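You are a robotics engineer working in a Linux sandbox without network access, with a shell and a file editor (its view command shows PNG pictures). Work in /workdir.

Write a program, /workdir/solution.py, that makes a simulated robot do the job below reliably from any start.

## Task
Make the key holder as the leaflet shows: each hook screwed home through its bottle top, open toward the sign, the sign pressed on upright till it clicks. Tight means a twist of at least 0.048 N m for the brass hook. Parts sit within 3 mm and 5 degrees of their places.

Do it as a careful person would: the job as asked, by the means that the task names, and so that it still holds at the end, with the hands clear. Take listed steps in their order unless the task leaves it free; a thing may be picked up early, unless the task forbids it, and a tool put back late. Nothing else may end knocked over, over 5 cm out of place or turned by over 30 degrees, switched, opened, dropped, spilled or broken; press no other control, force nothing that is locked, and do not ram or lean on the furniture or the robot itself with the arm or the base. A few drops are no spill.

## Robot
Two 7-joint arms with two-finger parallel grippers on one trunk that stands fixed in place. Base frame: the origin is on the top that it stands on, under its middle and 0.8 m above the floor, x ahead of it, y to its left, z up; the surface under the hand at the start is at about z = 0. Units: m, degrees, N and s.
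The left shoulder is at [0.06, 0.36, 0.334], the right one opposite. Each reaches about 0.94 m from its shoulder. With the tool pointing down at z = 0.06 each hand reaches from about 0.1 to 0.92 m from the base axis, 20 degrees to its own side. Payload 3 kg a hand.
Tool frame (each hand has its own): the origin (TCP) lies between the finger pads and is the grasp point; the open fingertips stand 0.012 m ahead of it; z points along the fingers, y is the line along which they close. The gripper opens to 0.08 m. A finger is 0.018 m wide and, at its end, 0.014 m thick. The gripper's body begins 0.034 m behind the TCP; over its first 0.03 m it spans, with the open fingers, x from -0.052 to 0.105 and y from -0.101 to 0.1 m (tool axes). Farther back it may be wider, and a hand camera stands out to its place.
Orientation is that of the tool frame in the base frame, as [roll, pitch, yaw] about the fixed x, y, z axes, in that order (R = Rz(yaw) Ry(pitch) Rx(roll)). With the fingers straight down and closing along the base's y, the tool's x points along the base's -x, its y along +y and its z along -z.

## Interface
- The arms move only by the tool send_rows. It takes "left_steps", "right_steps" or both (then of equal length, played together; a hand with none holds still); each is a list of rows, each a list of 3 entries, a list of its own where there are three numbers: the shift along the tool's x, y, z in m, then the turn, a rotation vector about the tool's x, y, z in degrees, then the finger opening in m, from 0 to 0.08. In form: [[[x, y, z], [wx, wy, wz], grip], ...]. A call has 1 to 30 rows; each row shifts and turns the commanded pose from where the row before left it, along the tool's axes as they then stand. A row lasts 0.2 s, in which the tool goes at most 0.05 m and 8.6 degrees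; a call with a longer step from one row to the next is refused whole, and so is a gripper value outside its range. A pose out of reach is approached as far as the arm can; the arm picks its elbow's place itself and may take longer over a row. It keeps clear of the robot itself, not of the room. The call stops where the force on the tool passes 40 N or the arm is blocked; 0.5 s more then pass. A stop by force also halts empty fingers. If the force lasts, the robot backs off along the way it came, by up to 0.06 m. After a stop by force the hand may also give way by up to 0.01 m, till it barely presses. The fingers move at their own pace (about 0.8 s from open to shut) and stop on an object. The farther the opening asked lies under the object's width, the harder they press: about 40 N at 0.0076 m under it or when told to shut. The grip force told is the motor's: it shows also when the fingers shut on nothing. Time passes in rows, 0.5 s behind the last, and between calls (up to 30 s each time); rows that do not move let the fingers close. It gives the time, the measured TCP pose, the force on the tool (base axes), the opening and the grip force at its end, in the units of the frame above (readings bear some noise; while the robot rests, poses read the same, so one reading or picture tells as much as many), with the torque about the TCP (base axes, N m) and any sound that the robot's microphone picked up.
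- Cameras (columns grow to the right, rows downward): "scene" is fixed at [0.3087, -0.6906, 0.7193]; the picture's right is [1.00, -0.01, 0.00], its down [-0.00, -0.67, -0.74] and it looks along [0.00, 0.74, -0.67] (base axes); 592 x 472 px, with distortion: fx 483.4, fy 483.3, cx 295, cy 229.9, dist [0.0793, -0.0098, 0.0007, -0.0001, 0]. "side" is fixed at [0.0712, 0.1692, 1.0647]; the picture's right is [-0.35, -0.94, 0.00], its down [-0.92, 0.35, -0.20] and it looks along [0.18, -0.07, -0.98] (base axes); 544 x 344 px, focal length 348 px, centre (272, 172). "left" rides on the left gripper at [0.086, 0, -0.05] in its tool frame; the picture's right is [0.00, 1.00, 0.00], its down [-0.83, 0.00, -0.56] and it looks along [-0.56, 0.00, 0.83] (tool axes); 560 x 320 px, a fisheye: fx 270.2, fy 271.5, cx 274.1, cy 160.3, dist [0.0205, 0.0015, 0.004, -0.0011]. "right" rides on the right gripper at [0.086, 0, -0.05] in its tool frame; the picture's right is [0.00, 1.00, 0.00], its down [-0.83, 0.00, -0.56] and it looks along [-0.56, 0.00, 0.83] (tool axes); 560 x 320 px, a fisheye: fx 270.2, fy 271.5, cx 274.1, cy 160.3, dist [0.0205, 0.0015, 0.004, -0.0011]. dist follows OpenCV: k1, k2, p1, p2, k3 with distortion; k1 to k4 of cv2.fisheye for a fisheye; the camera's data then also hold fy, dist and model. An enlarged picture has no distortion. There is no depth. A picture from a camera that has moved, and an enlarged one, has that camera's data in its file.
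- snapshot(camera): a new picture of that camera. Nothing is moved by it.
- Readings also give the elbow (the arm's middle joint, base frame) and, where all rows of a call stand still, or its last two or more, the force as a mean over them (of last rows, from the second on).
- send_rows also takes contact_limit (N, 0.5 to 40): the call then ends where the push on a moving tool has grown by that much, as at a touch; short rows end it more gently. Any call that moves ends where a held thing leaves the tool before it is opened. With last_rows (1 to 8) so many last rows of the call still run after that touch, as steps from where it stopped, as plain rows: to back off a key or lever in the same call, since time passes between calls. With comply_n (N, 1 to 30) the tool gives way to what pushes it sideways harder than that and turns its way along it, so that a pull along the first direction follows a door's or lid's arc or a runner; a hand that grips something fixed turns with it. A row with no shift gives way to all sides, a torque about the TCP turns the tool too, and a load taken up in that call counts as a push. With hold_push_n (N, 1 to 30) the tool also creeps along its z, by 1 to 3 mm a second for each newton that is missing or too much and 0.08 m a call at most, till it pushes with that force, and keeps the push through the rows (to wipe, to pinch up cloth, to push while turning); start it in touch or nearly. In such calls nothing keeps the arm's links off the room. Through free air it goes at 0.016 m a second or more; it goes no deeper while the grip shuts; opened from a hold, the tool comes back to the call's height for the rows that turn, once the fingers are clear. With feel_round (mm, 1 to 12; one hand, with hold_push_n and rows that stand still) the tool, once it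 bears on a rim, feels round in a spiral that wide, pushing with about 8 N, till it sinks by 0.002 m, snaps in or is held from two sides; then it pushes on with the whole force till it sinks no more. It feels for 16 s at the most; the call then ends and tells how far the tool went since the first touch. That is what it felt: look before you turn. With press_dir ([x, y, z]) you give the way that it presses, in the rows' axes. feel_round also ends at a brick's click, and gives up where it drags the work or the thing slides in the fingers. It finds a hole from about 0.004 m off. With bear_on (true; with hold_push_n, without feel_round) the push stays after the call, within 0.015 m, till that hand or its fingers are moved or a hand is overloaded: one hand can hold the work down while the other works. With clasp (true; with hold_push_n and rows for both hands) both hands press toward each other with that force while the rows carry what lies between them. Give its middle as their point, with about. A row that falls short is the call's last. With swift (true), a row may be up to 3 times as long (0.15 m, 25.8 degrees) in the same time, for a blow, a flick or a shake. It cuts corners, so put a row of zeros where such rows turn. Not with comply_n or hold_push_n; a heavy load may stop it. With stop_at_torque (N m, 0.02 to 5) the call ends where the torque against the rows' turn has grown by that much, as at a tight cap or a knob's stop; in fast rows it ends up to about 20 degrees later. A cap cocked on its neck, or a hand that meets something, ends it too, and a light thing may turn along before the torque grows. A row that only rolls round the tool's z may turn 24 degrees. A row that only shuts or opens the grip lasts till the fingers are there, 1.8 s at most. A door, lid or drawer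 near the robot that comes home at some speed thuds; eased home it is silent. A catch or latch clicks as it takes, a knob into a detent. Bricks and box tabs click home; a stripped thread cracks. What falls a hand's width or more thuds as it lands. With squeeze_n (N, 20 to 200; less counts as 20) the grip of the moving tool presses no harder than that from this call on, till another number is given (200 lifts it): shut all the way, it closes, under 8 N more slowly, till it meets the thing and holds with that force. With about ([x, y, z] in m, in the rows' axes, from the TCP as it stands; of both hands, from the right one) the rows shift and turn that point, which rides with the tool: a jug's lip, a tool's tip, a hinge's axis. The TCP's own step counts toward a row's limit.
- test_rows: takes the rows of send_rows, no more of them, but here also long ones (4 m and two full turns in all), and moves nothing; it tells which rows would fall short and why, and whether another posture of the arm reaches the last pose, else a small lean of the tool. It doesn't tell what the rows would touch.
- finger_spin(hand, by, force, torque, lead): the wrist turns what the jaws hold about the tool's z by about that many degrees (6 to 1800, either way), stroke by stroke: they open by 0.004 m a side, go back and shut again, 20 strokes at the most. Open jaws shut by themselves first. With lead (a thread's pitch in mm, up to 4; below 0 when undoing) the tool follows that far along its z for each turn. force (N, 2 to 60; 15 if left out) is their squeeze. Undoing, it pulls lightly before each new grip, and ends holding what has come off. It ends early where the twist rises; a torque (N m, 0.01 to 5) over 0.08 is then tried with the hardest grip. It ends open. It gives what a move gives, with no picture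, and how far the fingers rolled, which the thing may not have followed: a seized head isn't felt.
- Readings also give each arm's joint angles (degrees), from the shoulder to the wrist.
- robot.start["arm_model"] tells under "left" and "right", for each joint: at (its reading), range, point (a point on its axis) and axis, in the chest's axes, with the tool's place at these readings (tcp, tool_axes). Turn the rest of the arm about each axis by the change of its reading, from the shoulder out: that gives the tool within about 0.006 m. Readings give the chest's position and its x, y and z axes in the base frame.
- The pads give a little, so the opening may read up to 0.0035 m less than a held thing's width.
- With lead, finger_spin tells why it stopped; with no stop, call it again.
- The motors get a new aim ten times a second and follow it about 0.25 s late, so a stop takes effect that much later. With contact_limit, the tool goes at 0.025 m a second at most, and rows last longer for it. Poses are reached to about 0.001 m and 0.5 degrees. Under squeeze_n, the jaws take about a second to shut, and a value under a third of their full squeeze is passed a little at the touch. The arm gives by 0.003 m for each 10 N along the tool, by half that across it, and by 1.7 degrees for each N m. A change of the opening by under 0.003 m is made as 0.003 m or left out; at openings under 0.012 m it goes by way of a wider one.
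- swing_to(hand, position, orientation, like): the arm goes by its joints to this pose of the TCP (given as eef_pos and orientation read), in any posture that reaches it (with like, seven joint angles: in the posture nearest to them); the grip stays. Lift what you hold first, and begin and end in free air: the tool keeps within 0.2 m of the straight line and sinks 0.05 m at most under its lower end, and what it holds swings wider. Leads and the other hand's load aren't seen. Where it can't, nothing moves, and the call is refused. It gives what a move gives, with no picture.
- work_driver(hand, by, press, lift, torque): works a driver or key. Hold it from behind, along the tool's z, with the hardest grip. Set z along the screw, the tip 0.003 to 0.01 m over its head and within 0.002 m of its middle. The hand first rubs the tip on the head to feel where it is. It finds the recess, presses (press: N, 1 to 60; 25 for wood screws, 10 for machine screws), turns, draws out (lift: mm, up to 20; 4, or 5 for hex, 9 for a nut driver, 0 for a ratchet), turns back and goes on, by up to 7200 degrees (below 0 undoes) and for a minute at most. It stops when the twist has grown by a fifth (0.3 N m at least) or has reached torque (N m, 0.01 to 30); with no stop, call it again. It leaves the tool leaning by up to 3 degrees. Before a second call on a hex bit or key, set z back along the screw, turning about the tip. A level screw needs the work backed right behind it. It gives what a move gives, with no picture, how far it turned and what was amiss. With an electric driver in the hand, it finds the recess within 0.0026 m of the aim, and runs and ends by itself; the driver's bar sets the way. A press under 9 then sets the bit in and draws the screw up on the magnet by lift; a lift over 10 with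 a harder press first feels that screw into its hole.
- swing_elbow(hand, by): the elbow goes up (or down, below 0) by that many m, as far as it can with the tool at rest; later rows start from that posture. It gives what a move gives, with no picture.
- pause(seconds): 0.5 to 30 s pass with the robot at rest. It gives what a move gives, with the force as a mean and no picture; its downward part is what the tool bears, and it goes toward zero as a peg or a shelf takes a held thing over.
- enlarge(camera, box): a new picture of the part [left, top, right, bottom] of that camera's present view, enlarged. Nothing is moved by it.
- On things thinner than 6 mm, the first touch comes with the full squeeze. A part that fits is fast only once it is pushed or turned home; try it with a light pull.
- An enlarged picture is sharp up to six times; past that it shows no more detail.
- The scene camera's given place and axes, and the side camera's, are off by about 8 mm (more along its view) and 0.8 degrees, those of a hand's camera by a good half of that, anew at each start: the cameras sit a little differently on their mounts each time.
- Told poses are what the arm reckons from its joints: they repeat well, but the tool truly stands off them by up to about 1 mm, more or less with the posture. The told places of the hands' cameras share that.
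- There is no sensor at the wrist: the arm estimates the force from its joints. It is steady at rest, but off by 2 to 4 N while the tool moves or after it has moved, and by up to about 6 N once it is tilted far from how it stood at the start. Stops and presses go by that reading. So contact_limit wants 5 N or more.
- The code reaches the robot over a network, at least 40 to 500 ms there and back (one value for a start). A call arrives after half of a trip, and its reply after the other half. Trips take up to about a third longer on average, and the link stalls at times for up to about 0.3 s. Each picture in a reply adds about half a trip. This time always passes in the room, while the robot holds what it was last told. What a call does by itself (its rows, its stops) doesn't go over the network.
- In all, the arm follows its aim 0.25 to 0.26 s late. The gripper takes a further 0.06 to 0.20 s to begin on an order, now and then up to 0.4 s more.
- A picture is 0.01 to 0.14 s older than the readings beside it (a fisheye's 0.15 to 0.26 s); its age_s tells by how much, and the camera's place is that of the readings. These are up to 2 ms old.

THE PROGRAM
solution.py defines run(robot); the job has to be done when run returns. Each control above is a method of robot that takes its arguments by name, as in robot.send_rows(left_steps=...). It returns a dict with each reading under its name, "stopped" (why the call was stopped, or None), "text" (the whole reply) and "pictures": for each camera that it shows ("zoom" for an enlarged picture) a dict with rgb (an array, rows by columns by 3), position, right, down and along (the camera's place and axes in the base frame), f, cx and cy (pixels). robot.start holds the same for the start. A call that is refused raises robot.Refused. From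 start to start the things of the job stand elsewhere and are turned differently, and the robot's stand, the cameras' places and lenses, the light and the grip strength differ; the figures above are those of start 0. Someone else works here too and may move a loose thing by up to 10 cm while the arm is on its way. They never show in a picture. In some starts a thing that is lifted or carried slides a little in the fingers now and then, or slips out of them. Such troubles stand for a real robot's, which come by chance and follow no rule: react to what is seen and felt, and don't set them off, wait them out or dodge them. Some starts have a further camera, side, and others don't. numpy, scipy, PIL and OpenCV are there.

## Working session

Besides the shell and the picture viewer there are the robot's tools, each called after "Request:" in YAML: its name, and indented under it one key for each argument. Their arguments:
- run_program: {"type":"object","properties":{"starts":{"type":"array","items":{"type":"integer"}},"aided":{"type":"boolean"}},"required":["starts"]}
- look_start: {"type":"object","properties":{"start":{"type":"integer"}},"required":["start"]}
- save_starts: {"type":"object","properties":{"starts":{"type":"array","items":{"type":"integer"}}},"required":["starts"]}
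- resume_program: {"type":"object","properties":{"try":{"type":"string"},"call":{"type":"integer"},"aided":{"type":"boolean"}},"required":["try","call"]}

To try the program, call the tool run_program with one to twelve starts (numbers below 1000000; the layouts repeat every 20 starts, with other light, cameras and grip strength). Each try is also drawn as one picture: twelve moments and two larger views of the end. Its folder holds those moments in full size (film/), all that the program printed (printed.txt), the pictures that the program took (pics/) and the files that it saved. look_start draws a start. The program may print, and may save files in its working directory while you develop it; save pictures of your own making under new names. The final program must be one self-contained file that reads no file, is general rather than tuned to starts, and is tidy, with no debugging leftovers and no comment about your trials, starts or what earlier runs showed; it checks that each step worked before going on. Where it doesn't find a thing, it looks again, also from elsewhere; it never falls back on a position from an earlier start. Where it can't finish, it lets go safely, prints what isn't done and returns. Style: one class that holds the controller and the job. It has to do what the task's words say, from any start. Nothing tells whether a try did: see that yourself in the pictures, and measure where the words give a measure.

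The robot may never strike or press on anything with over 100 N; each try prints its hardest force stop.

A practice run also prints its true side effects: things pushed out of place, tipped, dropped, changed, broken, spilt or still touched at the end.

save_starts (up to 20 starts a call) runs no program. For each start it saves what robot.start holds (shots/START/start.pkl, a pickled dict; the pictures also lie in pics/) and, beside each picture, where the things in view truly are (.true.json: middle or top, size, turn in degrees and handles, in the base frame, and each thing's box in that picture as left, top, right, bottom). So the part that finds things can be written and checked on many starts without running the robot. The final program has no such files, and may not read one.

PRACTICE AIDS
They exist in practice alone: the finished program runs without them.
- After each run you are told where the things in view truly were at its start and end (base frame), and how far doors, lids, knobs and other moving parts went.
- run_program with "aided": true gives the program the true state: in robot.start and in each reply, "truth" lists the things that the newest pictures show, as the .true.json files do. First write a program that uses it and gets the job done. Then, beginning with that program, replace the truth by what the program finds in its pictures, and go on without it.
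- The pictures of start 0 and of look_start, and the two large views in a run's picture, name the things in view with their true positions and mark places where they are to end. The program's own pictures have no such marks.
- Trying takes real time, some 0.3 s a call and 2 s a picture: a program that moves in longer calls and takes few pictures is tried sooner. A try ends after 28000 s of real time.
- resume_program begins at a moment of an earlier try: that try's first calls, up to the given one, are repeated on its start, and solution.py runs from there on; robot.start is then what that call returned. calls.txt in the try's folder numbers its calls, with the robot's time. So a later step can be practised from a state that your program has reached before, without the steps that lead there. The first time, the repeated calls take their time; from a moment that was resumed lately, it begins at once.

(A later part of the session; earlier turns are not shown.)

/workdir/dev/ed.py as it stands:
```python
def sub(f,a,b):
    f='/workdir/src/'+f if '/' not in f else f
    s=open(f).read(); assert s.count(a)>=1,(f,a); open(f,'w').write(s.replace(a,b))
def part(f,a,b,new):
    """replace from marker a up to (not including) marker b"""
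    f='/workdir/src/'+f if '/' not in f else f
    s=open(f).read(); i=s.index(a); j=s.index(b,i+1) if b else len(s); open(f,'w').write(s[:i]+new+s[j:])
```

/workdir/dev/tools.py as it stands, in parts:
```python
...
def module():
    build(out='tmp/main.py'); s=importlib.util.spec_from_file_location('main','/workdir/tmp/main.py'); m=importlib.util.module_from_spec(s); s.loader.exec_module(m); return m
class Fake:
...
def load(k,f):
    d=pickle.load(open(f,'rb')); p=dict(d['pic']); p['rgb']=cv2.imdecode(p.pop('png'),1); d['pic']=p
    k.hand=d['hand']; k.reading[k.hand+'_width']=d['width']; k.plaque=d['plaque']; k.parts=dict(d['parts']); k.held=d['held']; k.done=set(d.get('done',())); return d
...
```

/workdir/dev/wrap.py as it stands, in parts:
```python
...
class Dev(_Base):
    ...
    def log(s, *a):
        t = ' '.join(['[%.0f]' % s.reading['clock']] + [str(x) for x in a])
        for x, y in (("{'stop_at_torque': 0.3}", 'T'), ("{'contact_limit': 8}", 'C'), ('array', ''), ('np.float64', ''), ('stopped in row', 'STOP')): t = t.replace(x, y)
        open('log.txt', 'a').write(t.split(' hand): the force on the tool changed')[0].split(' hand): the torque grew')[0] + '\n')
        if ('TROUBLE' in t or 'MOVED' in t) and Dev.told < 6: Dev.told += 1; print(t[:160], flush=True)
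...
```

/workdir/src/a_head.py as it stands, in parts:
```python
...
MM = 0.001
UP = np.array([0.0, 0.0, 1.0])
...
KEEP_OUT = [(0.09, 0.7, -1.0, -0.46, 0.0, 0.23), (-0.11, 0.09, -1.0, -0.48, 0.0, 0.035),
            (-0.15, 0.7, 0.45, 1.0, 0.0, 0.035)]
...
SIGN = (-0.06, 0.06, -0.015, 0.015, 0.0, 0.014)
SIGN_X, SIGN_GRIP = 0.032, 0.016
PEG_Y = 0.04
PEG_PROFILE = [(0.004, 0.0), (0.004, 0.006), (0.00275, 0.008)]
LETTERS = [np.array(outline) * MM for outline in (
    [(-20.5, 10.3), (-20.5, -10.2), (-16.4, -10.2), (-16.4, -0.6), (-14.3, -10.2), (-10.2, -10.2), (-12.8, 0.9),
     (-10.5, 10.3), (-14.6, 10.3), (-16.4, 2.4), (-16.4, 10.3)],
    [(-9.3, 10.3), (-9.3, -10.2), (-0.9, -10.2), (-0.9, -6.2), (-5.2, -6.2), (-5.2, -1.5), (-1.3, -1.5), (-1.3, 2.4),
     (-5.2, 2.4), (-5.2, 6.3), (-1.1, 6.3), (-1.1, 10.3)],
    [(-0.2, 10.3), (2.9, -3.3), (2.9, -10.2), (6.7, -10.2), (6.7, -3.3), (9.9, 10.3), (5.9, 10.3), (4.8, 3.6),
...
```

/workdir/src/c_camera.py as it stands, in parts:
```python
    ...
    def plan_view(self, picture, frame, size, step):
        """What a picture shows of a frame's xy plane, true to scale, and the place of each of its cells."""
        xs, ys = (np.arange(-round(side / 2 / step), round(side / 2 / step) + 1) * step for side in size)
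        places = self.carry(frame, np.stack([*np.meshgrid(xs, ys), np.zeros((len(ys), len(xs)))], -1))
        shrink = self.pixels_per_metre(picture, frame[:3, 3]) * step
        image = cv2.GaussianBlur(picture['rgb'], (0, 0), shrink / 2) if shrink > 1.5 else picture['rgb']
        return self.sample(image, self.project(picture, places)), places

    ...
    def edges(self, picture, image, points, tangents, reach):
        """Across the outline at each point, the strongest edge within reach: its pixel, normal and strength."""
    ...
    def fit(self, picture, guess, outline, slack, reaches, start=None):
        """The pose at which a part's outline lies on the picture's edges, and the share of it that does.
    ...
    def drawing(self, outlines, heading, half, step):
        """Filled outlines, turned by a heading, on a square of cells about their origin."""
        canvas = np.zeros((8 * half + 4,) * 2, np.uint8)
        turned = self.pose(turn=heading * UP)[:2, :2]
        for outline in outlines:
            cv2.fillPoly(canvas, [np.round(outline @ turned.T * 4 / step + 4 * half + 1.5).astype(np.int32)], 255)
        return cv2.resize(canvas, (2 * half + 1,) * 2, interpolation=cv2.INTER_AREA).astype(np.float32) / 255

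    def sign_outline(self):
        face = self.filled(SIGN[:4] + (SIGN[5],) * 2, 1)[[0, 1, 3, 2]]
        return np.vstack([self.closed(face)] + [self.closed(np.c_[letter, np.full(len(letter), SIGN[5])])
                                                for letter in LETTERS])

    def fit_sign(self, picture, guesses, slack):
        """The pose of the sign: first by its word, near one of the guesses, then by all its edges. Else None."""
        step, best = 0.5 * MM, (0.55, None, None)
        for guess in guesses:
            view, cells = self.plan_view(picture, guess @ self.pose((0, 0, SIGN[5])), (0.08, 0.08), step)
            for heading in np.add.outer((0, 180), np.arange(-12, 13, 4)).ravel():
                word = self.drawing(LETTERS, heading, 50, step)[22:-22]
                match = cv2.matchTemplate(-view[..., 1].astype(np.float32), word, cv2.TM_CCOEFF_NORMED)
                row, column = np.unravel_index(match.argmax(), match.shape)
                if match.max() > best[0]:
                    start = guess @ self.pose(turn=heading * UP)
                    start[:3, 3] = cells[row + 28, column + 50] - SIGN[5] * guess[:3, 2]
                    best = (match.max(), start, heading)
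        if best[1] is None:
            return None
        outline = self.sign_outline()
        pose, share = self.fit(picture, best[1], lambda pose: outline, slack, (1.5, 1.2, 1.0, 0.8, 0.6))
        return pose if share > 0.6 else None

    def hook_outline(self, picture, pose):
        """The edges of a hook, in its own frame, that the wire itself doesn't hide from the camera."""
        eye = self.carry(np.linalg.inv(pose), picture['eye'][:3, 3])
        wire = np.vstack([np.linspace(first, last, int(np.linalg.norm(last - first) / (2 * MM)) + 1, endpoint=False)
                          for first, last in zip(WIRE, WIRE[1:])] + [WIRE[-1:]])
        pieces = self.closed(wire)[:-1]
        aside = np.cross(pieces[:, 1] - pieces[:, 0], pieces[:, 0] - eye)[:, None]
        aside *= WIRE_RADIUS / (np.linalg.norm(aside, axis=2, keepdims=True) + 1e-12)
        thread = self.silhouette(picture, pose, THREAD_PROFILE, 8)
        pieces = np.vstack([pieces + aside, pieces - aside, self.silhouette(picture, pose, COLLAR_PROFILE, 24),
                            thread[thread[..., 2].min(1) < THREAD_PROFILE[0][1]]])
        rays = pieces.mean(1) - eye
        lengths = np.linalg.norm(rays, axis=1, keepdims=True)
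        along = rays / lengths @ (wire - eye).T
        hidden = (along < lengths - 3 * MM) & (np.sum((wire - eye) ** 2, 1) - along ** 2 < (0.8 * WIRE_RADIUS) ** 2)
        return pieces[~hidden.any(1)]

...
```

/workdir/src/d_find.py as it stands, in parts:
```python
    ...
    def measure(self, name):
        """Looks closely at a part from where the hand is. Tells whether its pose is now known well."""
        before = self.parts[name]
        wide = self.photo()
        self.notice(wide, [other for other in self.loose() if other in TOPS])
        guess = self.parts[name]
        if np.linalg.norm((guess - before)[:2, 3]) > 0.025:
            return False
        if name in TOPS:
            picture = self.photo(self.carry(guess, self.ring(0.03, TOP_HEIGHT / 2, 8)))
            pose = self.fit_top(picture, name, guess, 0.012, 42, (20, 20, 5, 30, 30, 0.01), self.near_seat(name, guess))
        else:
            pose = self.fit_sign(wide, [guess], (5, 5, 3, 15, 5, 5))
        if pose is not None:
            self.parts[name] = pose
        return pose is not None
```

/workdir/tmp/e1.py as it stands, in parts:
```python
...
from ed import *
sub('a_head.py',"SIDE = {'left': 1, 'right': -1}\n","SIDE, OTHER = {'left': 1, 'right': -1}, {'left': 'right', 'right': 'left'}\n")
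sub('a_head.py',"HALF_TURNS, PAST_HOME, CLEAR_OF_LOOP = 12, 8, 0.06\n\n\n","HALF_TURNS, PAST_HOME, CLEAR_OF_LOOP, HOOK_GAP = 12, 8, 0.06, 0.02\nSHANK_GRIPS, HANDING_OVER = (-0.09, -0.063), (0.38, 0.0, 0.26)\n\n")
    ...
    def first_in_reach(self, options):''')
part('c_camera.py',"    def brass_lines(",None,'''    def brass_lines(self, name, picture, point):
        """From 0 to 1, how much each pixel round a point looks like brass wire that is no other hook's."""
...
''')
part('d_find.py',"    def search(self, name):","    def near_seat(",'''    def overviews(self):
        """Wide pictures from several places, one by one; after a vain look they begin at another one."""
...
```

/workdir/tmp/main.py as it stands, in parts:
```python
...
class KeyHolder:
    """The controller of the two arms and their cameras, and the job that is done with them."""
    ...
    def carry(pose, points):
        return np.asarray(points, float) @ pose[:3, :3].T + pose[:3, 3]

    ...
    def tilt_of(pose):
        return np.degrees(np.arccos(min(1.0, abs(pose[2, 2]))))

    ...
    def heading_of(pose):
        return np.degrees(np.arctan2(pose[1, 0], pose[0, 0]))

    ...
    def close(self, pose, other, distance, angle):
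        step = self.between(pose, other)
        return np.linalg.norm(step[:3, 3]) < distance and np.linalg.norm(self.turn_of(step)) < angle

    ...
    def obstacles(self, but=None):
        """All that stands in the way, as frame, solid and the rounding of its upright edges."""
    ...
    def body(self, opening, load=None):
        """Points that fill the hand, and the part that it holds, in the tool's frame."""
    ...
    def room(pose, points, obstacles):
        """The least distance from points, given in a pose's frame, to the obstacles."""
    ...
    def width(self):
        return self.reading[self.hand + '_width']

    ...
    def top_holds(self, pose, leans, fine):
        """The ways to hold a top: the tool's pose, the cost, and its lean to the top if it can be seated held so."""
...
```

View /workdir/tmp/a.png

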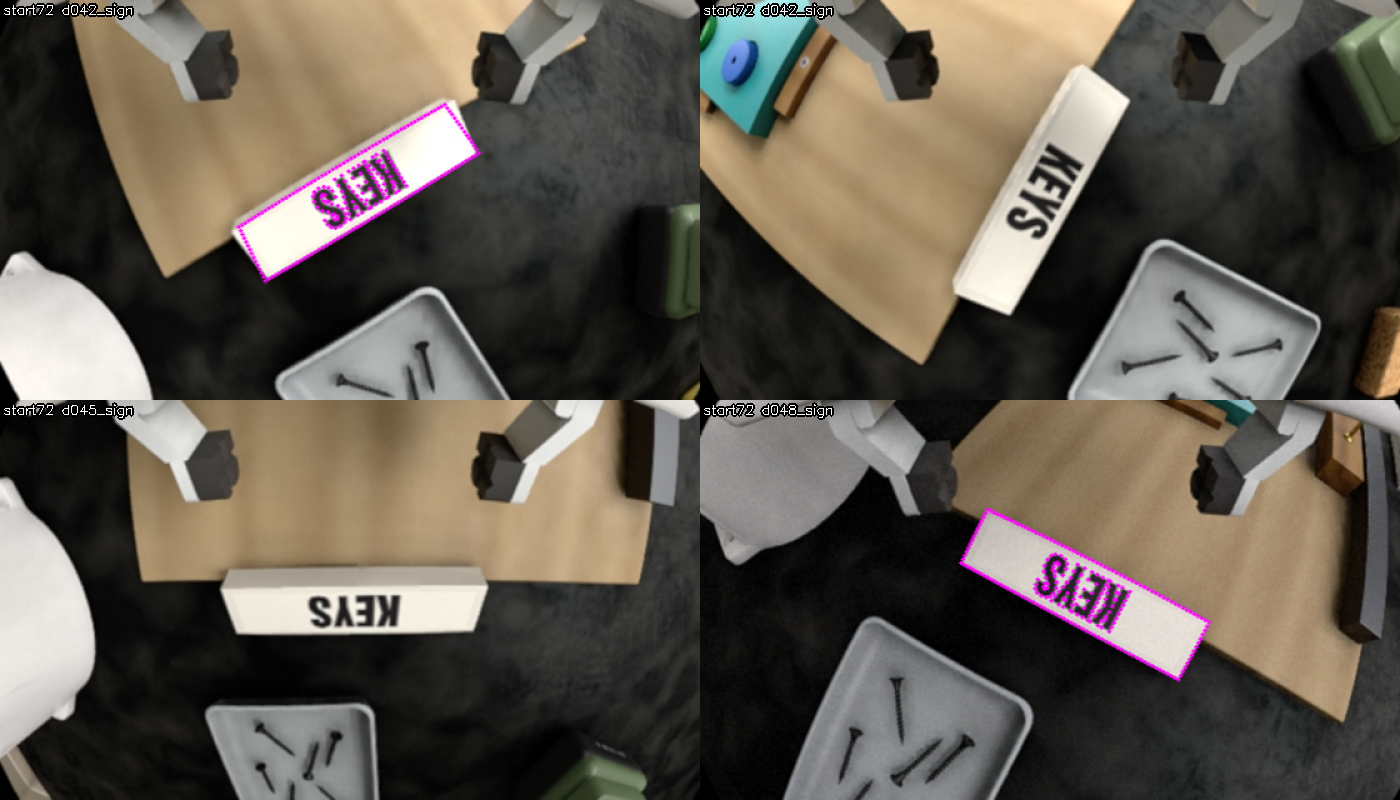

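```bash
cd /workdir; python3 - <<'E'
import sys; sys.path.insert(0,'dev')
from ed import *
part('c_camera.py','    def fit_sign(','    def hook_outline(','''    def find_word(self, picture, guess):
        """The pose, in the plane of a guess and near it, at which the sign's word shows. None if it doesn't."""
        step, best, pose = 0.5 * MM, 0.55, None
        view, cells = self.plan_view(picture, guess @ self.pose((0, 0, SIGN[5])), (0.08, 0.08), step)
        for heading in np.add.outer((0, 180), np.arange(-12, 13, 4)).ravel():
            word = self.drawing(LETTERS, heading, 50, step)[22:-22]
            match = cv2.matchTemplate(-view[..., 1].astype(np.float32), word, cv2.TM_CCOEFF_NORMED)
            row, column = np.unravel_index(match.argmax(), match.shape)
            if match.max() > best:
                best, pose = match.max(), guess @ self.pose(turn=heading * UP)
                pose[:3, 3] = cells[row + 28, column + 50] - SIGN[5] * guess[:3, 2]
        return pose

    def fit_sign(self, picture, guesses, slack):
        """The pose of the sign: first by its word, near one of the guesses, then by all its edges. Else None."""
        outline, best, pose = self.sign_outline(), 0.6, None
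        for guess in guesses:
            start = self.find_word(picture, guess) if best < 0.88 else None
            if start is not None:
                fitted, share = self.fit(picture, start, lambda pose: outline, slack, (1.5, 1.2, 1.0, 0.8, 0.6))
                if share > best:
                    best, pose = share + 0.03, fitted
        return pose

''')
sub('d_find.py',"            pose = self.fit_sign(wide, [guess], (5, 5, 3, 15, 5, 5))\n","""            level = self.pose(guess[:3, 3] * (1, 1, 0), self.heading_of(guess) * UP)
            guesses = [guess] + [level @ self.pose(height * UP, (*tilt, 0)) for height, *tilt in SIGN_LIES]
            pose = self.fit_sign(wide, guesses, (5, 5, 3, 15, 5, 5))
""")
sub('a_head.py',"PEG_Y = 0.04\n","""# How it can lie, flat or over an edge of the board: its height, and its tilts about its length and its width.
SIGN_LIES = [(0.009, 0, 0), (0.0, 0, 0), (0.006, 22, 0), (0.006, -22, 0), (0.009, 0, 9), (0.009, 0, -9)]
PEG_Y = 0.04
""")
E
cat > tmp/t10.py <<'E'
import sys; sys.path.insert(0,'/workdir/dev')
from tools import *
import time
m=module(); k=m.KeyHolder(Fake())
fs=sorted(glob.glob('runs/02[0-9]*/d*_sign.pkl')+glob.glob('runs/03*/d*_sign.pkl')+glob.glob('runs/003_start12/d0[34]*_sign.pkl'))
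n=0;t0=time.time(); ch=0
for f in fs:
    d=load(k,f)
    if d['held']: continue
    g=d['args'][0][0]; level=k.pose(g[:3,3]*(1,1,0),k.heading_of(g)*m.UP)
    r=k.fit_sign(d['pic'],[g]+[level@k.pose(h*m.UP,(*t,0)) for h,*t in m.SIGN_LIES],(5,5,3,15,5,5)); o=d['res']; n+=1
    if (r is None)!=(o is None) or (r is not None and not k.close(r,o,0.0005,1)):
        T=[t for t in d['truth'] or [] if 'white sign' in t['name']]
        s=lambda p: None if p is None else (np.round(k.carry(p,(0,0,.007))*1e3,1),round(k.tilt_of(p),1))
        print(f[5:],s(o),'->',s(r),T and (T[0]['centre'],T[0]['tilt']))
print(n,time.time()-t0)
E
python3 tmp/t10.py 2>&1 | sed 's/np.float64//g; s/array//g'
cat > tmp/t11.py <<'E'
import sys; sys.path.insert(0,'/workdir/dev')
from tools import *
m=module(); k=m.KeyHolder(Fake(76)); m.KEEP_OUT[2]=(-0.14, 0.7, 0.462, 1.0, 0.0, 0.032)
for f,hd,at in (('runs/037_start16/d026_top.pkl',-131.9,(196.8,372.1,26.7)),('runs/037_start76/d026_top.pkl',-136.3,(197.3,369.4,25.6))):
    d=load(k,f); p=d['res']; k.parts['green']=p
    H=[h for h in k.top_holds(p,(48,50,52,54,57),True) if abs(k.heading_of(h[0])-hd)<1.2 and k.room(h[0],k.body(m.GAP),k.obstacles(but='green'))>0.0012]
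    for h in sorted(H,key=lambda h:h[1])[:2]:
        T=h[0].copy(); print('goal',np.round(T[:3,3]*1e3,1),'tilt %.0f'%k.tilt_of(T)); T[:3,3]=np.array(at)*1e-3
        B=k.body(m.GAP); P=k.carry(T,B); over=(P[:,1]>0.478)&(P[:,0]>0.16); i=np.argsort(np.where(over,P[:,2],9))[:3]
        print(' over silver',np.round(B[i],3).tolist(),np.round(P[i],3).tolist())
        onb=(P[:,1]<0.36)&(P[:,0]>0.185); i=np.argsort(np.where(onb,P[:,2],9))[:1]; print(' over board',np.round(B[i],3).tolist(),np.round(P[i],3).tolist())
        i=np.argsort(P[:,2])[:1]; print(' lowest',np.round(B[i],3).tolist(),np.round(P[i],3).tolist())
E
python3 tmp/t11.py
```

```text
035_start72/d042_sign.pkl None -> (([ 298.9, -349.5,   12.5]), (22.3)) ([0.3, -0.349, 0.013], 23)
035_start72/d045_sign.pkl None -> (([ 298.9, -349.9,   13. ]), (22.4)) ([0.3, -0.349, 0.013], 23)
035_start91/d046_sign.pkl (([ 196.6, -131.9,   16.4]), (1.3)) -> (([ 196.6, -132.1,   15.9]), (1.4)) ([0.196, -0.131, 0.016], 0)
037_start72/d042_sign.pkl (([ 299.4, -353. ,    7.7]), (12.3)) -> (([ 299.3, -349.8,   13. ]), (22.0)) ([0.3, -0.349, 0.013], 23)
169 12.776122093200684
goal [196.5 371.4  22.8] tilt 49
 over silver [[-0.032, 0.06, -0.085], [-0.06, 0.06, -0.12], [-0.022, 0.073, -0.085]] [[0.182, 0.478, 0.047], [0.204, 0.517, 0.049], [0.167, 0.479, 0.051]]
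 over board [[-0.009, -0.019, 0.012]] [[0.214, 0.359, 0.016]]
 lowest [[-0.009, 0.034, 0.012]] [[0.17, 0.384, 0.005]]
goal [197.  370.9  22.5] tilt 53
 over silver [[-0.06, 0.06, -0.12], [-0.032, 0.06, -0.085], [-0.022, 0.073, -0.085]] [[0.208, 0.518, 0.044], [0.185, 0.479, 0.044], [0.17, 0.48, 0.05]]
 over board [[-0.009, -0.019, 0.012]] [[0.213, 0.358, 0.015]]
 lowest [[-0.009, 0.034, 0.012]] [[0.168, 0.384, 0.007]]
goal [197.2 369.1  22.2] tilt 51
 over silver [[-0.022, 0.087, -0.072], [-0.06, 0.06, -0.12], [-0.022, 0.087, -0.085]] [[0.163, 0.478, 0.041], [0.22, 0.513, 0.047], [0.167, 0.487, 0.049]]
 over board [[-0.009, -0.019, 0.012]] [[0.213, 0.355, 0.014]]
 lowest [[-0.009, 0.034, 0.012]] [[0.17, 0.384, 0.006]]
goal [197.2 369.1  22.2] tilt 53
 over silver [[-0.022, 0.087, -0.072], [-0.06, 0.06, -0.12], [-0.022, 0.087, -0.085]] [[0.163, 0.479, 0.039], [0.221, 0.513, 0.042], [0.168, 0.488, 0.046]]
 over board [[-0.009, -0.019, 0.012]] [[0.212, 0.354, 0.014]]
 lowest [[-0.009, 0.034, 0.012]] [[0.17, 0.384, 0.006]]
```

```bash
cd /workdir && ls && wc -l src/*.py && cat src/a_head.py
```

```text
dev
pics
runs
shots
solution.py
src
start0
tmp
   86 src/a_head.py
  323 src/b_control.py
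  391 src/c_camera.py
  194 src/d_find.py
  348 src/e_job.py
  304 src/f_hook.py
   92 src/g_run.py
 1738 total
"""Makes the key holder: tops into their seats, the sign onto its pegs, the hooks screwed home.

Poses are 4 x 4 matrices, lengths are metres and angles degrees. The plaque's frame lies on the
table under its middle, with x toward the hook rack and y toward the red seat.
"""
import re

import cv2
import numpy as np
from scipy.optimize import least_squares
from scipy.spatial.transform import Rotation

MM = 0.001
UP = np.array([0.0, 0.0, 1.0])

# The arms: side of the trunk, and the turn that the last joint allows, counted from straight out.
SIDE, OTHER = {'left': 1, 'right': -1}, {'left': 'right', 'right': 'left'}
WRIST_RANGE = {'left': (-29, 299), 'right': (61, 389)}
WRIST_BACK, WRIST_ASIDE = 0.207, 0.088
ARM_SPAN = (0.2, 0.705)
UPRIGHT_RADIUS = 0.091
PARK_OUT, PARK_ASIDE, PARK_HEIGHT = 0.37, 0.24, 0.38
FINGERTIP = 0.012
GAP = 0.038
GOES, IN_A_ROW = 12, 4
LEANS = (0, 15, -15, 30, -30, 40, 50)
FINE_LEANS = LEANS + (-37, -22, -7, 7, 22, 35, 43, 46, 48, 52, 54, 57)

# Solids as (x from, x to, y from, y to, z from, z to): the hand in the tool's frame, ...
HAND = [(-0.022, 0.022, -0.102, 0.102, -0.11, -0.034), (-0.032, 0.032, -0.06, 0.06, -0.11, -0.06),
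        (-0.052, -0.026, -0.016, 0.016, -0.081, -0.046), (0.068, 0.095, -0.022, 0.022, -0.085, -0.049),
        (0.032, 0.106, -0.022, 0.022, -0.095, -0.06)]
FOREARM = (-0.06, 0.06, -0.06, 0.06, -0.30, -0.12)
# ... in the plaque's frame the board with what is fixed on it ...
BOARD = (-0.11, 0.18, -0.35, 0.35, 0.0, 0.009)
PLAQUE = (-0.055, 0.055, -0.19, 0.19, 0.009, 0.027)
RACK = (0.115, 0.145, -0.19, 0.19, 0.009, 0.032)
FITTINGS = [(-0.069, 0.069, -0.115, 0.115, 0.009, 0.018), (-0.034, 0.034, -0.205, 0.205, 0.009, 0.018),
            (0.154, 0.175, -0.3, 0.3, 0.009, 0.033), (0.028, 0.036, 0.036, 0.044, 0.027, 0.035),
            (0.028, 0.036, -0.044, -0.036, 0.027, 0.035), RACK]
# ... and the room left to the things on either side of the board, and to the leaflet that leans behind it.
KEEP_OUT = [(0.09, 0.7, -1.0, -0.46, 0.0, 0.23), (-0.11, 0.09, -1.0, -0.48, 0.0, 0.035),
            (-0.15, 0.7, 0.45, 1.0, 0.0, 0.035)]
LEAFLET, LEAFLET_X, LEAFLET_LEAN = (0.0, 0.3, -0.25, 0.5, -0.1, 0.315), 0.215, 28

# The leaflet's order of the tops, with each one's hue, the leeway of that hue and its least saturation.
TOPS = {'red': (0, 11, 0.25), 'orange': (22, 7, 0.4), 'yellow': (56, 15, 0.2),
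        'green': (126, 19, 0.18), 'blue': (224, 20, 0.15)}
TEAL, BRASS, WOOD = (178, 16, 0.25), (46, 12, 0.5), (30, 14, 0.2)
SEAT_X, SEAT_PITCH, SEAT_FLOOR, SEAT_RADIUS, PILOT_RADIUS = -0.022, 0.075, 0.023, 0.016, 0.0019
TOP_RADIUS, TOP_HEIGHT, TOP_HOLE, TOP_GRIP = 0.015, 0.012, 0.0025, 0.0173
TOP_PROFILE = [(0.0149, 0.0), (0.0147, 0.011), (0.01455, 0.0116), (0.0137, 0.012)]

SIGN = (-0.06, 0.06, -0.015, 0.015, 0.0, 0.014)
SIGN_X, SIGN_GRIP = 0.032, 0.016
# How it can lie, flat or over an edge of the board: its height, and its tilts about its length and its width.
SIGN_LIES = [(0.009, 0, 0), (0.0, 0, 0), (0.006, 22, 0), (0.006, -22, 0), (0.009, 0, 9), (0.009, 0, -9)]
PEG_Y = 0.04
PEG_PROFILE = [(0.004, 0.0), (0.004, 0.006), (0.00275, 0.008)]
LETTERS = [np.array(outline) * MM for outline in (
    [(-20.5, 10.3), (-20.5, -10.2), (-16.4, -10.2), (-16.4, -0.6), (-14.3, -10.2), (-10.2, -10.2), (-12.8, 0.9),
     (-10.5, 10.3), (-14.6, 10.3), (-16.4, 2.4), (-16.4, 10.3)],
    [(-9.3, 10.3), (-9.3, -10.2), (-0.9, -10.2), (-0.9, -6.2), (-5.2, -6.2), (-5.2, -1.5), (-1.3, -1.5), (-1.3, 2.4),
     (-5.2, 2.4), (-5.2, 6.3), (-1.1, 6.3), (-1.1, 10.3)],
    [(-0.2, 10.3), (2.9, -3.3), (2.9, -10.2), (6.7, -10.2), (6.7, -3.3), (9.9, 10.3), (5.9, 10.3), (4.8, 3.6),
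     (3.7, 10.3)],
    [(15.4, 10.5), (12.8, 10.0), (11.4, 8.8), (10.6, 6.8), (10.7, 4.0), (11.7, 1.6), (15.9, -2.8), (16.5, -4.3),
     (16.4, -6.2), (15.5, -6.9), (14.5, -6.1), (14.5, -2.6), (10.6, -2.6), (10.7, -6.0), (11.3, -8.3), (13.0, -9.9),
     (15.7, -10.5), (18.3, -9.9), (19.7, -8.5), (20.5, -5.9), (20.5, -2.8), (19.4, -0.2), (15.2, 4.1), (14.4, 5.9),
     (15.3, 7.0), (16.3, 6.3), (16.4, 4.4), (20.4, 4.4), (20.2, 6.9), (19.4, 8.8), (17.8, 10.1)])]

# A hook, from the top of its loop down, with x the way that it is open.
RACK_X, HOOK_RACKED, HOOK_SET, HOOK_HOME = 0.13, 0.108, 0.113, 0.11
HOOK_LOOP = (-0.025, 0.025, -0.005, 0.005, -0.046, 0.002)
HOOK_SHANK = (-0.005, 0.005, -0.005, 0.005, -0.096, -0.046)
WIRE_RADIUS, HOOK_TIP = 0.00165, np.array([0.0, 0.0, -0.0968])
WIRE = np.array([(x, 0, z) for x, z in (
    (21.5, -31), (22.6, -20.5), (20.1, -12.5), (14.5, -5), (5.3, -1), (-4.2, -0.5), (-13.2, -4.2), (-19.7, -11),
    (-22.7, -20), (-22.5, -29), (-18.2, -37.7), (-3.5, -49.7), (0, -55.7), (0, -73))]) * MM
COLLAR_PROFILE = [(0.00165, -0.073), (0.0048, -0.0752), (0.0048, -0.076)]
THREAD_PROFILE = [(0.00175, -0.085), (0.00175, -0.0928), (0.0001, -0.0968)]
NUDGES = np.array([(x, y, 0) for x, y in (
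    (0, 0), (0, 0), (1.5, 0), (-1.5, 0), (0, 1.5), (0, -1.5), (3, 0), (-3, 0))]) * MM
HALF_TURNS, PAST_HOME, CLEAR_OF_LOOP, HOOK_GAP = 12, 8, 0.06, 0.02
HANDING_OVER = (0.38, 0.0, 0.26)
```

```bash
cd /workdir && cat src/e_job.py
```

```text
    # ---- Picking up and putting down ----

    def top_holds(self, pose, leans, fine):
        """The ways to hold a top: the tool's pose, the cost, and its lean to the top if it can be seated held so."""
        axis, middle, holds = pose[:3, 2], self.carry(pose, TOP_HEIGHT / 2 * UP), []
        rises = (0, 0.0012, 0.0024) if fine and self.tilt_of(pose) > 8 else (0,)
        for lean, heading in self.combinations(leans, range(0, 360, 5 if fine else 15)):
            ahead, aside = self.pose(turn=heading * UP)[:3, :2].T
            across = -np.degrees(np.arctan2(axis @ aside, axis[2]))
            for roll in {int(np.clip(across, -most, most) / 3) * 3 for most in ((0, 6, 9, 12) if fine else (0, 9))}:
                tool = self.pose(turn=roll * ahead) @ self.downward((0, 0, 0), heading, lean)
                x, y, z = axis @ tool[:3, :3]
                skew, slant = abs(np.degrees(np.arcsin(y))), np.degrees(np.arctan2(x, -z))
                steep = max(0.0, abs(slant) / 45 - 1)
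                height = TOP_GRIP - TOP_HEIGHT / 2 - 0.002 * steep - 0.0045 * np.clip((skew - 5) / 10, 0, 1)
                tool[:3, 3] = middle + height * tool[:3, :3] @ (x, 0, z) / np.hypot(x, z)
                awkward = max(slant, -2 * slant) / 45 + skew / 12
                kind = round(slant / 5) * 5 if skew < 5 and -4 < slant < 34 else None
                holds += [(self.raised(self.backed(tool, 0.008 * steep), rise), awkward + rise / 0.0015, kind)
                          for rise in rises]
        return holds

    def sign_holds(self, pose, leans, fine):
        """The ways to hold the sign: the tool's pose, the cost, and which end it holds if it can be mounted held so."""
        rolls = (0, 8, -8, 16, -16) if self.tilt_of(pose) > 8 else (0,)
        ends = [(SEAT_PITCH / 2, 180), (-SEAT_PITCH / 2, 0), (0, 0), (0, 180)]
        ends += self.combinations((-0.048, -0.02, 0.02, 0.048), (0, 180)).tolist() if fine else []
        return [(pose @ self.downward((along, 0, SIGN_GRIP + rise + abs(lean) * 0.04 * MM), heading, lean)
                 @ self.pose(turn=(roll, 0, 0)), max(lean, -2 * lean) / 45 + abs(roll) / 16 + rise / 0.004,
                 (heading, rise) if abs(along) == SEAT_PITCH / 2 and lean == roll == 0 else None)
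                for along, heading in ends
                for lean, roll, rise in self.combinations(leans, rolls, (0, 0.002, 0.004))]

    def approaches(self, tool, points, obstacles, upright=False):
        """For each hand that can come to a pose: the cost, the hand and the poses of its last stretch."""
        poses = [self.raised(tool, rise) if upright else self.backed(tool, rise) for rise in (0.055, 0.025, 0.0)]
        strains = {hand: max(self.strain(hand, pose) for pose in poses) for hand in SIDE}
        if min(strains.values()) == np.inf:
            return []
        room = min(self.room(pose, points, obstacles) for pose in poses)
        if room < 1.2 * MM:
            return []
        cost = max(0.0, 1 - room / 0.005) * 2 + self.tilt_of(tool) / 60
        return [(cost + strain, hand, poses) for hand, strain in strains.items() if strain < np.inf]

    def settings(self, name, in_hand, place):
        """The ways to bring a part, held so, to a place; a top may lie there turned any way."""
        obstacles, points = self.obstacles(but=name), self.body(GAP)
        tool = self.pose(-place[:3, 3]) @ place @ np.linalg.inv(in_hand)
        return [way for heading in (range(0, 360, 15) if name in TOPS else (0,))
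                for way in self.approaches(self.pose(place[:3, 3], heading * UP) @ tool, points, obstacles, True)]

    def grasps(self, name, pose, leans=LEANS, fine=False):
        """The ways to pick up a part: cost, hand, poses, and whether it can go straight to its place from there."""
        obstacles, points = self.obstacles(but=name), self.body(GAP)
        place, onward, ways = self.raised(self.place_of(name), 0.003 * (name in TOPS)), {None: []}, []
        for tool, awkward, kind in (self.top_holds if name in TOPS else self.sign_holds)(pose, leans, fine):
            if any(np.linalg.norm((tool - other)[:2, 3]) < 0.012 and abs(tool[:3, 1] @ other[:3, 1]) > 0.95
                   for other in self.blocked_grasps):
                continue
            for cost, hand, poses in self.approaches(tool, points, obstacles):
                if kind not in onward:
                    onward[kind] = self.settings(name, self.between(tool, pose), place)
                rest = min([way[0] for way in onward[kind] if way[1] == hand] + [2.5])
                ways.append((cost + awkward + rest + self.effort(hand, poses[0]), hand, poses, rest < 2.5))
        return ways

    def effort(self, hand, tool):
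        turn = abs(self.wrist(hand, tool)[1] - self.wrist(hand, self.aim[hand])[1])
        return turn / 900 + 0.3 * (not self.close(self.aim[hand], tool, 0.015, 20))

    def faces_camera(self, name):
        pose = self.parts[name]
        toward = (self.aim[self.hand] @ self.mount[self.hand] - pose)[:3, 3]
        return toward @ pose[:3, 2] > 0.5 * np.linalg.norm(toward)

    def come_to(self, name):
        """Brings a hand over a part and looks till it is sure of it. Returns the grasp; None if it is in its place."""
        exact = False
        for detours in range(8):
            if name not in self.parts:
                self.search(name)
            way = self.first_in_reach(self.grasps(name, self.parts[name]))
            if way is None and exact:
                way = self.first_in_reach(self.grasps(name, self.parts[name], FINE_LEANS, fine=True))
            if way is None:
                exact = self.slide_free(name) if exact else self.measure_from_above(name)
            elif exact and self.close(self.aim[self.hand], way[2][0], 0.015, 20):
                return way
            elif exact and detours > 3:
                self.travel(way[2][0], 0.06)
                return way
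            else:
                self.travel(way[2][0], 0.06)
                if self.faces_camera(name):
                    exact = self.measure(name)
                if not exact:
                    exact = self.measure_from_above(name)
            if exact and self.in_place(name):
                return None
        raise RuntimeError(f"the {self.title(name)} doesn't show clearly")

    def pick_up(self, name, above, near, grasp):
        self.opening[self.hand] = GAP
        self.move(above, 0.02)
        self.settle_at(near)
        if self.feel_to(grasp, 0.004, enough=0.0015) > 0.003:
            self.blocked_grasps.append(grasp)
            self.move(above, 0.02)
            raise RuntimeError(f'the fingers met something at the {self.title(name)}')
        self.set_opening(0.0, squeeze_n=25 if name in TOPS else 40)
        if not 0.026 < self.width() < 0.034:
            self.set_opening(GAP)
            self.move(above, 0.02)
            raise RuntimeError(f'the fingers missed the {self.title(name)}')
        self.held = (name, self.between(self.measured(self.hand), self.parts[name]), self.width())
        self.move(self.raised(near, 0.004), 0.015)

    def slides(self, name, start, obstacles):
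        """The cost and the shift of each slide that takes a part, lying flat, to where it can be picked up."""
        solid, ways = np.array(self.shape(name)[0][0][:4]), []
        core = (self.ring(TOP_RADIUS - 0.003, 0.006, 16) if name in TOPS
                else self.filled((*(solid - 0.003 * np.sign(solid)), 0.006, 0.006), 0.01))
        for shift in np.vstack([self.ring(length, count=24) for length in (0.015, 0.03, 0.05, 0.07, 0.1)]):
            end = self.pose(shift) @ start
            if any(abs(self.resting(name, point)[2, 3] - start[2, 3]) > MM
                   for point in end[:3, 3] + self.ring(0.012, count=4)):
                continue
            room = min(self.room(self.pose(shift * share) @ start, core, obstacles) for share in np.linspace(0.2, 1, 5))
            if room > MM:
                onward = min([way[0] for way in self.grasps(name, end, (0,))] + [np.inf])
                ways.append((onward + 20 * np.linalg.norm(shift) + max(0.0, 2 - room / 0.002), shift))
        return sorted([way for way in ways if way[0] < np.inf], key=lambda way: way[0])

    def presses(self, point, shut, obstacles):
        """The best ways to set the lowest edge of the shut fingers down at or near a point: cost, hand and poses."""
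        ways = []
        for aside in np.vstack([np.zeros(3), self.ring(0.005, count=4)]):
            for lean, heading in self.combinations(range(-30, 31, 15), range(0, 360, 15)):
                tool = self.downward(point + aside, heading, lean) @ self.pose((0.009 * np.sign(lean), 0, -FINGERTIP))
                ways += [(cost + 60 * np.linalg.norm(aside) + abs(lean) / 20, hand, poses)
                         for cost, hand, poses in self.approaches(tool, shut, obstacles, True)]
        return sorted(ways, key=lambda way: way[0])[:150]

    def slide_free(self, name):
        """Slides a part that the fingers can't get round to a place where they can. Tells if it was then measured."""
        lying, obstacles, shut = self.parts[name], self.obstacles(but=name), self.body(0.0)
        floor = min((0.0, BOARD[5], PLAQUE[5]), key=lambda height: abs(height - lying[2, 3]))
        flat = self.pose((*lying[:2, 3], floor), self.heading_of(lying) * UP)
        slides, ways = self.slides(name, flat, obstacles), []
        for cost, hand, poses in self.presses(self.carry(flat, self.shape(name)[0][0][5] * UP), shut, obstacles):
            for onward, shift in slides:
                slid = [self.pose(shift * share) @ poses[-1] for share in (0.5, 1)]
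                strain = self.strain(hand, slid[-1])
                if strain < np.inf and all(self.room(pose, shut, obstacles) > 0.002 for pose in slid):
                    ways.append((cost + onward + strain, hand, poses + slid, shift))
                    break
        way = self.first_in_reach(ways)
        if way is None:
            raise RuntimeError(f'no hand can get at the {self.title(name)}')
        _, hand, (above, _, touch, _, _), shift = way
        self.travel(above, 0.0)
        self.settle_at(self.raised(touch, 0.012))
        self.feel_to(self.raised(touch, -0.004), 0.0015, enough=0.005)
        if self.measured(hand)[2, 3] > touch[2, 3] - 0.003:
            self.move(self.pose(shift) @ self.aim[hand], 0.004, hold_push_n=6, press_dir=(-touch[2, :3]).tolist(),
                      contact_limit=15)
            self.aim[hand] = self.measured(hand)
            self.parts[name] = self.pose((self.aim[hand] - touch)[:3, 3] * (1, 1, 0)) @ flat
        self.move(self.raised(self.aim[hand], 0.055), 0.02)
        return self.measure_from_above(name)

    def measure_from_above(self, name):
        """Looks closely at a part with the camera well over it, each time from a side not tried lately.

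        Tells whether it shows; if it doesn't, and wasn't seen elsewhere, its place is forgotten.
        """
        before = self.parts[name]
        obstacles, points = self.obstacles(), self.body(0.08)
        views = [(hand, self.viewpoint(hand, before[:3, 3], 0.17, heading, lean), lean)
                 for hand in SIDE for heading in range(0, 360, 30) for lean in (0, 17, 34, 55)]
        way = self.first_in_reach([(self.strain(hand, tool) + abs(lean - 30) / 40 + self.effort(hand, tool)
                                    + sum(self.close(tool, other, 0.1, 45) for other in self.vain_views), hand, [tool])
                                   for hand, tool, lean in views if self.room(tool, points, obstacles) > 0.016])
        if way is not None:
            self.travel(way[2][0], 0.08)
            if self.measure(name):
                return True
            self.vain_views.append(way[2][0])
        if np.linalg.norm((self.parts[name] - before)[:2, 3]) < 0.008:
            del self.parts[name]
        return False

    def in_place(self, name):
        pose, place = self.parts[name], self.place_of(name)
        off = self.between(place, pose)
        if name in TOPS:
            return np.linalg.norm(off[:2, 3]) < 0.006 and abs(off[2, 3]) < 0.003 and self.tilt_of(pose) < 3.5
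        return np.linalg.norm(off[:2, 3]) < 0.005 and abs(off[2, 3]) < 0.003 and np.linalg.norm(self.turn_of(off)) < 3

    def let_go(self, pose):
        """Opens the fingers round a part that now rests in a pose, and draws the hand back."""
        name, self.held = self.held[0], None
        self.parts[name] = pose
        self.set_opening(GAP)
        self.move(self.backed(self.aim[self.hand], 0.055), 0.03, rest=2)

    def spare_places(self, name):
        """Free places where a part can be put down to be taken anew."""
        if name in TOPS:
            places = [self.pose((0.028, y, PLAQUE[5])) for y in (-0.15, -0.1, 0.1, 0.15)]
            places += [self.pose((x, y, BOARD[5])) for x in (-0.05, 0.05) for y in (-0.25, 0.25)]
        else:
            places = [self.pose((x, y, BOARD[5]), heading * UP) for x in (-0.02, 0.06) for y in (-0.275, 0.275)
                      for heading in range(0, 360, 30)]
        points = self.filled(self.shape(name)[0][0], 0.012)
        obstacles = self.obstacles(but=name)
        return [self.plaque @ place for place in places
                if self.room(self.raised(self.plaque @ place, 0.007), points, obstacles) > 0.006]

    def put_down(self):
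        """Sets the held part down where a hand can take it well and bring it to its place."""
        name, in_hand, _ = self.held
        now = self.aim[self.hand] @ in_hand
        bottom = self.filled(self.shape(name)[0][0][:4] + (0, 0), 1)
        ways = []
        for place in self.spare_places(name):
            onward = None
            for share in (0, 0.5, 1) if self.tilt_of(now) > 8 else (0,):
                askew = self.pose(turn=share * self.swing(now[:3, 2]) @ now[:3, :3])
                askew = self.raised(askew, -self.carry(askew, bottom * (0.8 if name in TOPS else 1))[:, 2].min())
                level = place if name not in TOPS else self.pose(place[:3, 3])
                for cost, hand, poses in self.settings(name, in_hand, level @ askew):
                    if hand == self.hand:
                        if onward is None:
                            onward = min([way[0] for way in self.grasps(name, place, (0,))] + [9.0])
                        ways.append((cost + onward + share + np.linalg.norm((place - now)[:3, 3])
                                     + self.effort(hand, poses[0]), hand, poses, place))
        way = self.first_in_reach(ways)
        if way is None:
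            raise RuntimeError(f'there is no room to put the {self.title(name)} down')
        _, near, rest = way[2]
        self.travel(near)
        self.feel_to(self.raised(rest, -0.004), 0.003, enough=0.006)
        self.let_go(way[3])

    def bring(self, place, height):
        """Carries the held part to a height over a place. Tells whether the hand can get there."""
        name, in_hand, _ = self.held
        way = self.first_in_reach([(cost + self.effort(hand, poses[0]), hand, poses) for cost, hand, poses
                                   in self.settings(name, in_hand, place) if hand == self.hand])
        if way is not None:
            self.travel(self.raised(way[2][-1], height))
        return way is not None

    # ---- The tops ----

    def seat_top(self, colour):
        """One go at putting a top into its seat. Tells whether it is seen to sit there."""
        way = self.come_to(colour)
        if way is None:
            return True
        self.pick_up(colour, *way[2])
        if not (way[3] and self.bring(self.raised(self.seat(colour), 0.003), 0.035) and self.lower_top(colour)):
            self.put_down()
            return False
        return self.measure(colour) and self.in_place(colour)

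    def lower_top(self, colour):
        """Looks at the held top over its seat and sets it in. Tells whether both showed well enough for that."""
        guess = self.aim[self.hand] @ self.held[1]
        around = self.ring(0.022, 0.006, 8)
        picture = self.photo(np.vstack([self.carry(guess, around), self.carry(self.seat(colour), around)]))
        top = self.fit_top(picture, colour, guess, 0.008, 24, (4, 4, 3, 10, 10, 0.01))
        seat = self.fit_seat(picture, colour)
        if top is None or seat is None:
            return False
        level = self.pose(turn=-self.swing(top[:3, 2])) @ top
        level[:3, 3] = seat[:3, 3]
        goal = level @ self.between(top, picture['tool'])
        self.held = (colour, self.between(picture['tool'], top), self.held[2])
        if self.strain(self.hand, goal) == np.inf or self.room(
                self.raised(goal, 0.004), self.body(GAP), self.obstacles()) < 0.002:
            return False
        self.settle_at(self.raised(goal, 0.009))
        self.feel_to(self.raised(goal, -0.001), 0.0012, enough=0.0035)
        self.let_go(seat)
        return True

    # ---- The sign ----

    def mount_sign(self, name):
        """One go at putting the sign on its pegs and pressing it home. Tells whether it clicked."""
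        way = self.come_to(name)
        if way is not None:
            self.pick_up(name, *way[2])
            if not (way[3] and self.lower_sign()):
                self.put_down()
                return False
            if not (self.measure(name) and self.in_place(name)):
                return False
        return self.press_sign()

    def lower_sign(self):
        """Looks at the held sign and the pegs beside it, and sets it on them. Tells whether that could be done."""
        place, self.clicked = self.sign_place(), False
        way = self.first_in_reach([way for way in self.settings('sign', self.held[1], place) if way[1] == self.hand])
        if way is None:
            return False
        self.travel(self.pose(self.plaque[:3, :3] @ (-0.045, 0, 0.05)) @ way[2][-1])
        picture = self.photo()
        guess = picture['tool'] @ self.held[1]
        sign = self.fit_sign(picture, [guess], (5, 2, 3, 2, 10, 2))
        pegs = self.fit_pegs(self.photo(self.carry(place, self.filled((-0.052, 0.052, -0.01, 0.01, 0, 0.008), 1))))
        if sign is None or pegs is None:
            return False
        self.held = ('sign', self.between(picture['tool'], sign), self.held[2])
        goal = pegs @ np.linalg.inv(self.held[1])
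        if self.strain(self.hand, goal) == np.inf or self.room(goal, self.body(GAP), self.obstacles()) < 0.002:
            return False
        self.move(self.raised(goal, 0.04), 0.02)
        self.settle_at(self.raised(goal, 0.013))
        self.feel_to(self.raised(goal, -0.001), 0.0012, enough=0.0035)
        self.let_go(pegs)
        return True

    def press_sign(self):
        """Presses on the sign's middle with the shut fingers. Tells whether it clicked or lay home under full force."""
        face = self.carry(self.sign_place(), (0, 0, SIGN[5] + FINGERTIP))
        obstacles, points = self.obstacles(but='sign'), self.body(0.0)
        way = self.first_in_reach([way for heading in (0, 180) for way in self.approaches(
            self.downward(face, self.heading_of(self.plaque) + heading), points, obstacles)])
        if way is None:
            return False
        above, _, touch = way[2]
        self.travel(above)
        self.set_opening(0.0, squeeze_n=40)
        self.settle_at(self.raised(touch, 0.011))
        self.feel_to(self.raised(touch, -0.003), 0.002, enough=0.006)
        for _ in range(18):
            full_force = self.reading[self.hand + '_wrist_force'][2] > 34
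            if self.clicked or full_force:
                break
            self.move(self.raised(self.aim[self.hand], -MM), rest=1, contact_limit=40)
        home = full_force and (self.measured(self.hand) - touch)[2, 3] < MM
        self.move(above, 0.02, rest=1)
        return self.clicked or home
```

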